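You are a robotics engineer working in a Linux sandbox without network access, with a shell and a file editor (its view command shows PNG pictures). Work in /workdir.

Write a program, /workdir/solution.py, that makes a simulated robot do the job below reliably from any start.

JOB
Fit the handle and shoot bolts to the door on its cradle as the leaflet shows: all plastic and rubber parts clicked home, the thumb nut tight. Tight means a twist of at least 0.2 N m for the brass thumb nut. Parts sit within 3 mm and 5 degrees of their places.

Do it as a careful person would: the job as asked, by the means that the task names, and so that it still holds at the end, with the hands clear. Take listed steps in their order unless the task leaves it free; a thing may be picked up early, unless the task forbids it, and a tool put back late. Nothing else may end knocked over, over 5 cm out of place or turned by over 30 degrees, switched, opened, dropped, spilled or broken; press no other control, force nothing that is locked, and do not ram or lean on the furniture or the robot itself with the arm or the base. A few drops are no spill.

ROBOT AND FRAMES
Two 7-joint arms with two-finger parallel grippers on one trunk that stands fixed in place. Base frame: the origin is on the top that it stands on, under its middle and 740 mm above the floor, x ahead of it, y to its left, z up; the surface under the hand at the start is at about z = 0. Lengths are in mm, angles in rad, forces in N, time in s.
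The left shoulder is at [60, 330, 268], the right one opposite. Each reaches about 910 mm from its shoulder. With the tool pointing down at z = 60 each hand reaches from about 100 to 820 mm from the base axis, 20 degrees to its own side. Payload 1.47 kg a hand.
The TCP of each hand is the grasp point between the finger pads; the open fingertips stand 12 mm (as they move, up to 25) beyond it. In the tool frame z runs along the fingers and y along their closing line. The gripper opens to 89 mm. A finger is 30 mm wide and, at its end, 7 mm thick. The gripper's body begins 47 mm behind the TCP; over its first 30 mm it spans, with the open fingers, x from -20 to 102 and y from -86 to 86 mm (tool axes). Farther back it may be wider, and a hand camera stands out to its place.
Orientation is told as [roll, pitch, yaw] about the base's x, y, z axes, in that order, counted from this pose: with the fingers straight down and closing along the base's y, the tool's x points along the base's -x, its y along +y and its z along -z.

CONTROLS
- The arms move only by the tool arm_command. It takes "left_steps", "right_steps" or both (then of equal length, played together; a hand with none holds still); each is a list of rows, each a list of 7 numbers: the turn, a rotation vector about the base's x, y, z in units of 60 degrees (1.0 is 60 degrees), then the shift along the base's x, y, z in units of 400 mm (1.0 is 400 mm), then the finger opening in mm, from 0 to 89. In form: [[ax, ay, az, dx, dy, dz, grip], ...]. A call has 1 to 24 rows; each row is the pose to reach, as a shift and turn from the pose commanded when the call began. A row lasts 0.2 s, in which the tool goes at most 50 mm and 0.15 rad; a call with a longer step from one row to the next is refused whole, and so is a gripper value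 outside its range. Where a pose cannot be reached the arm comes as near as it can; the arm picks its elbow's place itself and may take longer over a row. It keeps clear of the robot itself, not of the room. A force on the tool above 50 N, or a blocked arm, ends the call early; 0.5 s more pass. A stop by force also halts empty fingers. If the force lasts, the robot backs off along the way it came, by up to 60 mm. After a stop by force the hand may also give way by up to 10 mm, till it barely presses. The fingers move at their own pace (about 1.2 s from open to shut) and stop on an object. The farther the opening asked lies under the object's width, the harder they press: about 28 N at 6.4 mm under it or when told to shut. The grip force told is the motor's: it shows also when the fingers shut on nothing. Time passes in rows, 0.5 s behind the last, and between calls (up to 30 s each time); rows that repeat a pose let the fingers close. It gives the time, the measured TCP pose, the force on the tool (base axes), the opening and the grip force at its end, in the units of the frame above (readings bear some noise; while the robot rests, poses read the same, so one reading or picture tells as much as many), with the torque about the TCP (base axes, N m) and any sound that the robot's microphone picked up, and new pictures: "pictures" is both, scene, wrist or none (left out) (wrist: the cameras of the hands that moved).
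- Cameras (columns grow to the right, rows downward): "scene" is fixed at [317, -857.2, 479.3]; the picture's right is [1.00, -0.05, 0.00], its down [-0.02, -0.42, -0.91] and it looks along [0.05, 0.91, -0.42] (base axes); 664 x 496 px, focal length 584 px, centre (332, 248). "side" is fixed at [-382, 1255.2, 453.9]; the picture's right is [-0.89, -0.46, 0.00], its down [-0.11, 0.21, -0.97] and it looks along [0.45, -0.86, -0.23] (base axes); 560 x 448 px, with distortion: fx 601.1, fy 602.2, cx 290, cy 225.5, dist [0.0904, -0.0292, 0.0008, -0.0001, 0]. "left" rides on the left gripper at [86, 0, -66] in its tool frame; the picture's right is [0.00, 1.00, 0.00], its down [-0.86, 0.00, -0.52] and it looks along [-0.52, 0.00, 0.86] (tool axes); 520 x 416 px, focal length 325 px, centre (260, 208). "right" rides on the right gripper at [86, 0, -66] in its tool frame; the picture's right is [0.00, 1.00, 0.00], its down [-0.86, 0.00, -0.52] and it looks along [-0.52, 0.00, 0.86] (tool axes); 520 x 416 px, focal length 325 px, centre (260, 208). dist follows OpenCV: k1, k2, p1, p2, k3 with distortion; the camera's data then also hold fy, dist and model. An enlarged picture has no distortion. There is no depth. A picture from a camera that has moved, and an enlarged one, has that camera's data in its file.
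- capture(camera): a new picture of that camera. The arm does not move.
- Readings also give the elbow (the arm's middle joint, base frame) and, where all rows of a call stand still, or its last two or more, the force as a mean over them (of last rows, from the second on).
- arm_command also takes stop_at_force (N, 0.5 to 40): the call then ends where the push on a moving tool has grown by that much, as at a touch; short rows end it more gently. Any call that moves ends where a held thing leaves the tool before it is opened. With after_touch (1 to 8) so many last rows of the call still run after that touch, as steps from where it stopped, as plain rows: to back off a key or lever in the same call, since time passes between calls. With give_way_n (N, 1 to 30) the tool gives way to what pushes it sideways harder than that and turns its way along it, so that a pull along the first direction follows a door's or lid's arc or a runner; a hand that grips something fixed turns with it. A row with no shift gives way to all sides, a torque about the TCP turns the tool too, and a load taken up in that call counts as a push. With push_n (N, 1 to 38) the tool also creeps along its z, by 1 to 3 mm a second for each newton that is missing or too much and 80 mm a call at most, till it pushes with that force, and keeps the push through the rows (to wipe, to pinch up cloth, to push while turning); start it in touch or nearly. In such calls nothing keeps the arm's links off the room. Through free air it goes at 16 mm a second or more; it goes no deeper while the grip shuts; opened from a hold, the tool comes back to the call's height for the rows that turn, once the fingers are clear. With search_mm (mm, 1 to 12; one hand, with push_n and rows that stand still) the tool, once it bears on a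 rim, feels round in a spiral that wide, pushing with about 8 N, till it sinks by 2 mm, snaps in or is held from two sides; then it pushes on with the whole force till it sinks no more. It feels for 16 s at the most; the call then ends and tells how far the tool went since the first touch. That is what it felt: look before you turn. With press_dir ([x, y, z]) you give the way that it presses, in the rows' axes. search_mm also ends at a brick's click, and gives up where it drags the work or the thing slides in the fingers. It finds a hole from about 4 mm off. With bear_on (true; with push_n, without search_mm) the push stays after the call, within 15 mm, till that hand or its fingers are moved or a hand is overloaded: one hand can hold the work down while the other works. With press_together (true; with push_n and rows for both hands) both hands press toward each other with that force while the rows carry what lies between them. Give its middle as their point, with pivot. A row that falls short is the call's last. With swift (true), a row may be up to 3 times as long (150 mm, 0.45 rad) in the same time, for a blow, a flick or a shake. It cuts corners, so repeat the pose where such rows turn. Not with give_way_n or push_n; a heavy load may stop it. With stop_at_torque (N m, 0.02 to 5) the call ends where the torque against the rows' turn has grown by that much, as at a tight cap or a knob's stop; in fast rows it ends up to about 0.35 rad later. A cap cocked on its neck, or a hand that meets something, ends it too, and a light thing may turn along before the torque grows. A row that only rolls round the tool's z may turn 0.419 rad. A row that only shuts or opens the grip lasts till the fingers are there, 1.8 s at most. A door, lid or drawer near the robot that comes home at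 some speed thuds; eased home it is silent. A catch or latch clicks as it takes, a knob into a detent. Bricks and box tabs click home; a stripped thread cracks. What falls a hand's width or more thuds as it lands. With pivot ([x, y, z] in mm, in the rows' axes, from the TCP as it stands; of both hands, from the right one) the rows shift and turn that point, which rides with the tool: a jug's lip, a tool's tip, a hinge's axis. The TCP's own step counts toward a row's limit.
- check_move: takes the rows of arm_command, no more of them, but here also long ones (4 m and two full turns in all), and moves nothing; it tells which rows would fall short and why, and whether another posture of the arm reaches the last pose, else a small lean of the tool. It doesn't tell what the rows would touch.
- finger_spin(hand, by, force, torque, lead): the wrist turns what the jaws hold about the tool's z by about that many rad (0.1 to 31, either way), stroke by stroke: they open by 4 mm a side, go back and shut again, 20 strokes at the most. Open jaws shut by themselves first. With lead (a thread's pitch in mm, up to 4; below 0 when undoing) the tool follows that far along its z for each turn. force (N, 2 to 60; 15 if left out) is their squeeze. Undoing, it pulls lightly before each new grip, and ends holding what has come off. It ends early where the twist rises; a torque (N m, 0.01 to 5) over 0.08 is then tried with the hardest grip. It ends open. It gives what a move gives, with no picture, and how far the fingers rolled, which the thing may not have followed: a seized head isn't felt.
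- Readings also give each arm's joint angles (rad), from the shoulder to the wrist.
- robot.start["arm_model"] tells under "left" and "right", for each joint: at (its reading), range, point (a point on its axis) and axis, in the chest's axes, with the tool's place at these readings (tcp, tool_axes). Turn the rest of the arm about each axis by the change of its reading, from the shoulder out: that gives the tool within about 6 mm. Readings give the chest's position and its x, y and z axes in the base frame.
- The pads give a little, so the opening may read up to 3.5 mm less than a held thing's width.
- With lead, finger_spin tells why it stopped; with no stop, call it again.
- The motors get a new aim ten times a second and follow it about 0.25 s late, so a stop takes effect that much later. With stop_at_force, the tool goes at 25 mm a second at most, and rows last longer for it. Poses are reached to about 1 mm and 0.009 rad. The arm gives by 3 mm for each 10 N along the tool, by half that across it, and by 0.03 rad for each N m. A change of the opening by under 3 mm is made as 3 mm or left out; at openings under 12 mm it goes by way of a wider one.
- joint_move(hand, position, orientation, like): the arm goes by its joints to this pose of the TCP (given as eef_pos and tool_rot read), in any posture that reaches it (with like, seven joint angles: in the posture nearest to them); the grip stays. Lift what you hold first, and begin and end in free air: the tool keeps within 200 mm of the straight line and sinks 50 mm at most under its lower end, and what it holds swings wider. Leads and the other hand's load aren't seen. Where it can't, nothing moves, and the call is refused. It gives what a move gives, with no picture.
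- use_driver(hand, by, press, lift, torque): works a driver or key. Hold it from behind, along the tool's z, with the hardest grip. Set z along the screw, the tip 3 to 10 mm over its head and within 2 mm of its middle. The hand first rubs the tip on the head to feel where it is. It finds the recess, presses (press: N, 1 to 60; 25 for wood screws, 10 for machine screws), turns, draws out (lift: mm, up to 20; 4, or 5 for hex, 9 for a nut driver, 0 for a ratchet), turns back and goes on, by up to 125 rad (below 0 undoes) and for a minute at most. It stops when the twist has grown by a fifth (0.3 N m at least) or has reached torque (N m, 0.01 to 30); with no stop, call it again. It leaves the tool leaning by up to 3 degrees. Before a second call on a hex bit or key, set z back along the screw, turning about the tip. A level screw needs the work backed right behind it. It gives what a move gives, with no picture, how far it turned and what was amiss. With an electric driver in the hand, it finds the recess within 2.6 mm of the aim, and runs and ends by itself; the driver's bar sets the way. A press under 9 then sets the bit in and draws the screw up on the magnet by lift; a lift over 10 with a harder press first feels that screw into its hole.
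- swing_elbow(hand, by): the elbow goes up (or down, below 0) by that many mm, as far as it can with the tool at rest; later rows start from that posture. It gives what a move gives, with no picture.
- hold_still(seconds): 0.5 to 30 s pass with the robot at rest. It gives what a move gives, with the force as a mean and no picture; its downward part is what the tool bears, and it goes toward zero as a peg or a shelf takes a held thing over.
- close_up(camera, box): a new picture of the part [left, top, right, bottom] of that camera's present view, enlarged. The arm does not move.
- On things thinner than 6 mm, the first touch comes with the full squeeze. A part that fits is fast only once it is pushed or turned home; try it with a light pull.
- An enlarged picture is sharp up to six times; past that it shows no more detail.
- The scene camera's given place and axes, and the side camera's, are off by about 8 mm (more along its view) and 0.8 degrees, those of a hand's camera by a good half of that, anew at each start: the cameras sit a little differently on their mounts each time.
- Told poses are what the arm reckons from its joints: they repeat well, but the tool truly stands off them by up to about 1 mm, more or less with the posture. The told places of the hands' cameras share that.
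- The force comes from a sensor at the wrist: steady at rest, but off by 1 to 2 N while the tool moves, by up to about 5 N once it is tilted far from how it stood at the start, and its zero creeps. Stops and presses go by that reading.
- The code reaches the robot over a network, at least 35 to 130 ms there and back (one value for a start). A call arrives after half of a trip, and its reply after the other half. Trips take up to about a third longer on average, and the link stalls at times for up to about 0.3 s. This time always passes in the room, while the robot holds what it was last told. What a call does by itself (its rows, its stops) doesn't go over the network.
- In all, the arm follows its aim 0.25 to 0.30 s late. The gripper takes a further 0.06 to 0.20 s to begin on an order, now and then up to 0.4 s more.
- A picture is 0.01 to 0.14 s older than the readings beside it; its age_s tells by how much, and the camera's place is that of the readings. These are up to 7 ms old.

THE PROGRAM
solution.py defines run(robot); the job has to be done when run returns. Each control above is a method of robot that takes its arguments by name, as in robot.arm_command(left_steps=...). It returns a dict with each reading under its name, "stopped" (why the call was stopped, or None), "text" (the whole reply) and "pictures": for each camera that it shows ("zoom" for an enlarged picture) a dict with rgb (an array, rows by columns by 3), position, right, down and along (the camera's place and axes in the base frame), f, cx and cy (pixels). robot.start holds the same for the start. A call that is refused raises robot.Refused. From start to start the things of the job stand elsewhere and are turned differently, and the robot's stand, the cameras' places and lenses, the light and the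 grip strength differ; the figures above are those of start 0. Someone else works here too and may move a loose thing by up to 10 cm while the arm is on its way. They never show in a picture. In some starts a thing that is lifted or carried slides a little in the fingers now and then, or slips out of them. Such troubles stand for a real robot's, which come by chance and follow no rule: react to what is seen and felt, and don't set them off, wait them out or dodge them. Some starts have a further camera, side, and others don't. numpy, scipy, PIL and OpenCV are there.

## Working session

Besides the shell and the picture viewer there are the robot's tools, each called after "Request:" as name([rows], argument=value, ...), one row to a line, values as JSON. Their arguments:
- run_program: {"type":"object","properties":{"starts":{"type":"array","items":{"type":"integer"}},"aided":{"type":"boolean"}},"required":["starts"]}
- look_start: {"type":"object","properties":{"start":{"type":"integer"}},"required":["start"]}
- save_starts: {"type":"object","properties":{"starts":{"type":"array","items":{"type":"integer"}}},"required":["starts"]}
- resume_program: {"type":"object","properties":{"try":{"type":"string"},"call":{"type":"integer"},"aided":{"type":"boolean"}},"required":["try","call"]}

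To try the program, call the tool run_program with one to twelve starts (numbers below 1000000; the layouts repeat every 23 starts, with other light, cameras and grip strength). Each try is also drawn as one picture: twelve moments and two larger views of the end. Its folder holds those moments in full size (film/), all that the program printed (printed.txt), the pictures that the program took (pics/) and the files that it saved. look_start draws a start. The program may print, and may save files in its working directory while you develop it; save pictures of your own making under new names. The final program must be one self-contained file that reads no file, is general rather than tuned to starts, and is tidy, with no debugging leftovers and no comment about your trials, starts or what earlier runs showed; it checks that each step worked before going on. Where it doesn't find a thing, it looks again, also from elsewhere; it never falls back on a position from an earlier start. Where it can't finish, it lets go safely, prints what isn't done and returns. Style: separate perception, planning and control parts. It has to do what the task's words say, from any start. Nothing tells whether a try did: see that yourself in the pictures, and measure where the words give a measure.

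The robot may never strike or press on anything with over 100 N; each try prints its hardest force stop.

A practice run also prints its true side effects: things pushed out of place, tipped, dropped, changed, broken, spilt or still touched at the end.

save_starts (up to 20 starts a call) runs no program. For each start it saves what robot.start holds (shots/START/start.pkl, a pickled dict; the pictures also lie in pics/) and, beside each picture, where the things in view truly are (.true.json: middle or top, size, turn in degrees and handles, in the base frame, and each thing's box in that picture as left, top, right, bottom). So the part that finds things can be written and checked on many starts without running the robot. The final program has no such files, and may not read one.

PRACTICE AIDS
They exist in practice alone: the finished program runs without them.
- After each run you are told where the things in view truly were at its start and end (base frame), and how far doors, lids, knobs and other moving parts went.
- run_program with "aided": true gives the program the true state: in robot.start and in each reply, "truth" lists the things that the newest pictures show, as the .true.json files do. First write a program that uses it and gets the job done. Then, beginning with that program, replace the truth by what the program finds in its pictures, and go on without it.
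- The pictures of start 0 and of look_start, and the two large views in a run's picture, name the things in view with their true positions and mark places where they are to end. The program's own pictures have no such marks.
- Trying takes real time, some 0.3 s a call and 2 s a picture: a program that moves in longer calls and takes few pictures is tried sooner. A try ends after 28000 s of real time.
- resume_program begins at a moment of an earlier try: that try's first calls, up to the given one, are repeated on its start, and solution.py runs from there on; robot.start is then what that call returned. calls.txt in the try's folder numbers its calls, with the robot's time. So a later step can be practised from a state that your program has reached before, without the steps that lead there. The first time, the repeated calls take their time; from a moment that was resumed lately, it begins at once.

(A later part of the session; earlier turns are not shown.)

```bash
cd /workdir/runs && ls; grep -n -A14 "inhand c0" 01[5-8]*/out.txt | cut -c1-330 | tail -32; cat 018*/out.txt | cut -c1-420 | tail -22
```

```text
002_start1
003_start0
004_start0
005_start0
006_start0
007_start0
008_start0
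009_start0
010_start0
011_start0
012_start0
013_start0
014_start0
015_start0
016_start0
017_start0
018_start0
019_start1
019_start16
019_start6
019_start7
016_start0/out.txt:77:inhand c0 [ 0.   -0.01  0.    0.02  0.11 -0.07] score 0.82 119
016_start0/out.txt-78-#66 t427.6 joint  r 260.3,126.3,149.7 -0.005,0.0,1.499 F0.5,-0.2,0.1 g24.8/28  
016_start0/out.txt-79-#67 t429.2 arm_c  r 258.8,125.5,134.7 0.003,0.0,1.501 F0.9,-0.1,0.1 g24.8/28  
016_start0/out.txt-80-#69 t430.6 arm_c {'stop_at_force': 3} r 259.1,125.6,127.8 0.003,0.0,1.501 F0.4,0.1,-0.3 g24.8/28 STOP 4 (right hand): F 
016_start0/out.txt-81-   off [-0.48 -0.34 12.87]
016_start0/out.txt-82-#71 t488.1 finge {'by': 12, 'force': 20, 'torque': 0.3, 'lead': 1} r 260.4,124.1,123.2 -0.009,-0.01,2.063 F0.3,0.4,0.5 g37.6/0  {'fingers rolled': 12.008, 'strokes': 5}
016_start0/out.txt-83-   off [ 0.82 -1.84  8.27]
#1 t606.9 finge {'by': 31, 'force': 20, 'torque': 0.3, 'lead': 1} r 260.3,124.3,120.4 -0.002,0.028,-2.309 F0.3,0.1,0.6 g37.6/0 the twist at the wrist rose to the torque asked for {'fingers rolled': 9.687, 'strokes': 6}
the twist at the wrist rose to the torque asked for  541.8]
chest position: [0.1, -0.1, 267.9]
chest axes: [[1.0, 0.0, 0.0], [0.0, 1.0, 0.0], [0.0, 0.0, 1.0]]
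fingers rolled: 9.687
strokes: 6
stopped: the twist at the wrist rose to the torque asked for
#3 t608.4 arm_c  r 260.3,124.3,120.4 -0.002,0.028,-2.309 F0.1,0.0,0.9 g24.4/28  
#4 t610.0 arm_c {'stop_at_torque': 0.5} r 260.4,124.3,120.5 -0.002,0.03,-2.339 F0.7,-0.2,0.4 g24.4/28  
[0.0, 0.03, 0.29]
#5 t611.2 arm_c {'stop_at_torque': 0.5} r 260.4,124.4,120.4 -0.002,0.03,-2.375 F0.5,-0.2,0.0 g24.8/28  
[-0.01, 0.01, 0.29]
#6 t612.4 arm_c {'stop_at_torque': 0.5} r 260.5,124.3,120.4 -0.004,0.028,-2.419 F0.7,-0.1,0.6 g24.8/28  
[0.01, 0.08, 0.25]
#7 t613.6 arm_c {'stop_at_torque': 0.5} r 260.4,124.3,120.4 -0.004,0.028,-2.52 F0.3,-0.1,0.3 g24.8/28  
[-0.02, 0.02, 0.22]
#8 t614.9 arm_c  r 260.4,124.3,120.4 -0.004,0.028,-2.529 F-0.2,0.2,0.3 g40.0/0  
#9 t615.9 arm_c  r 259.9,124.2,190.4 -0.008,0.028,-2.531 F0.1,0.2,0.2 g40.0/0  
```

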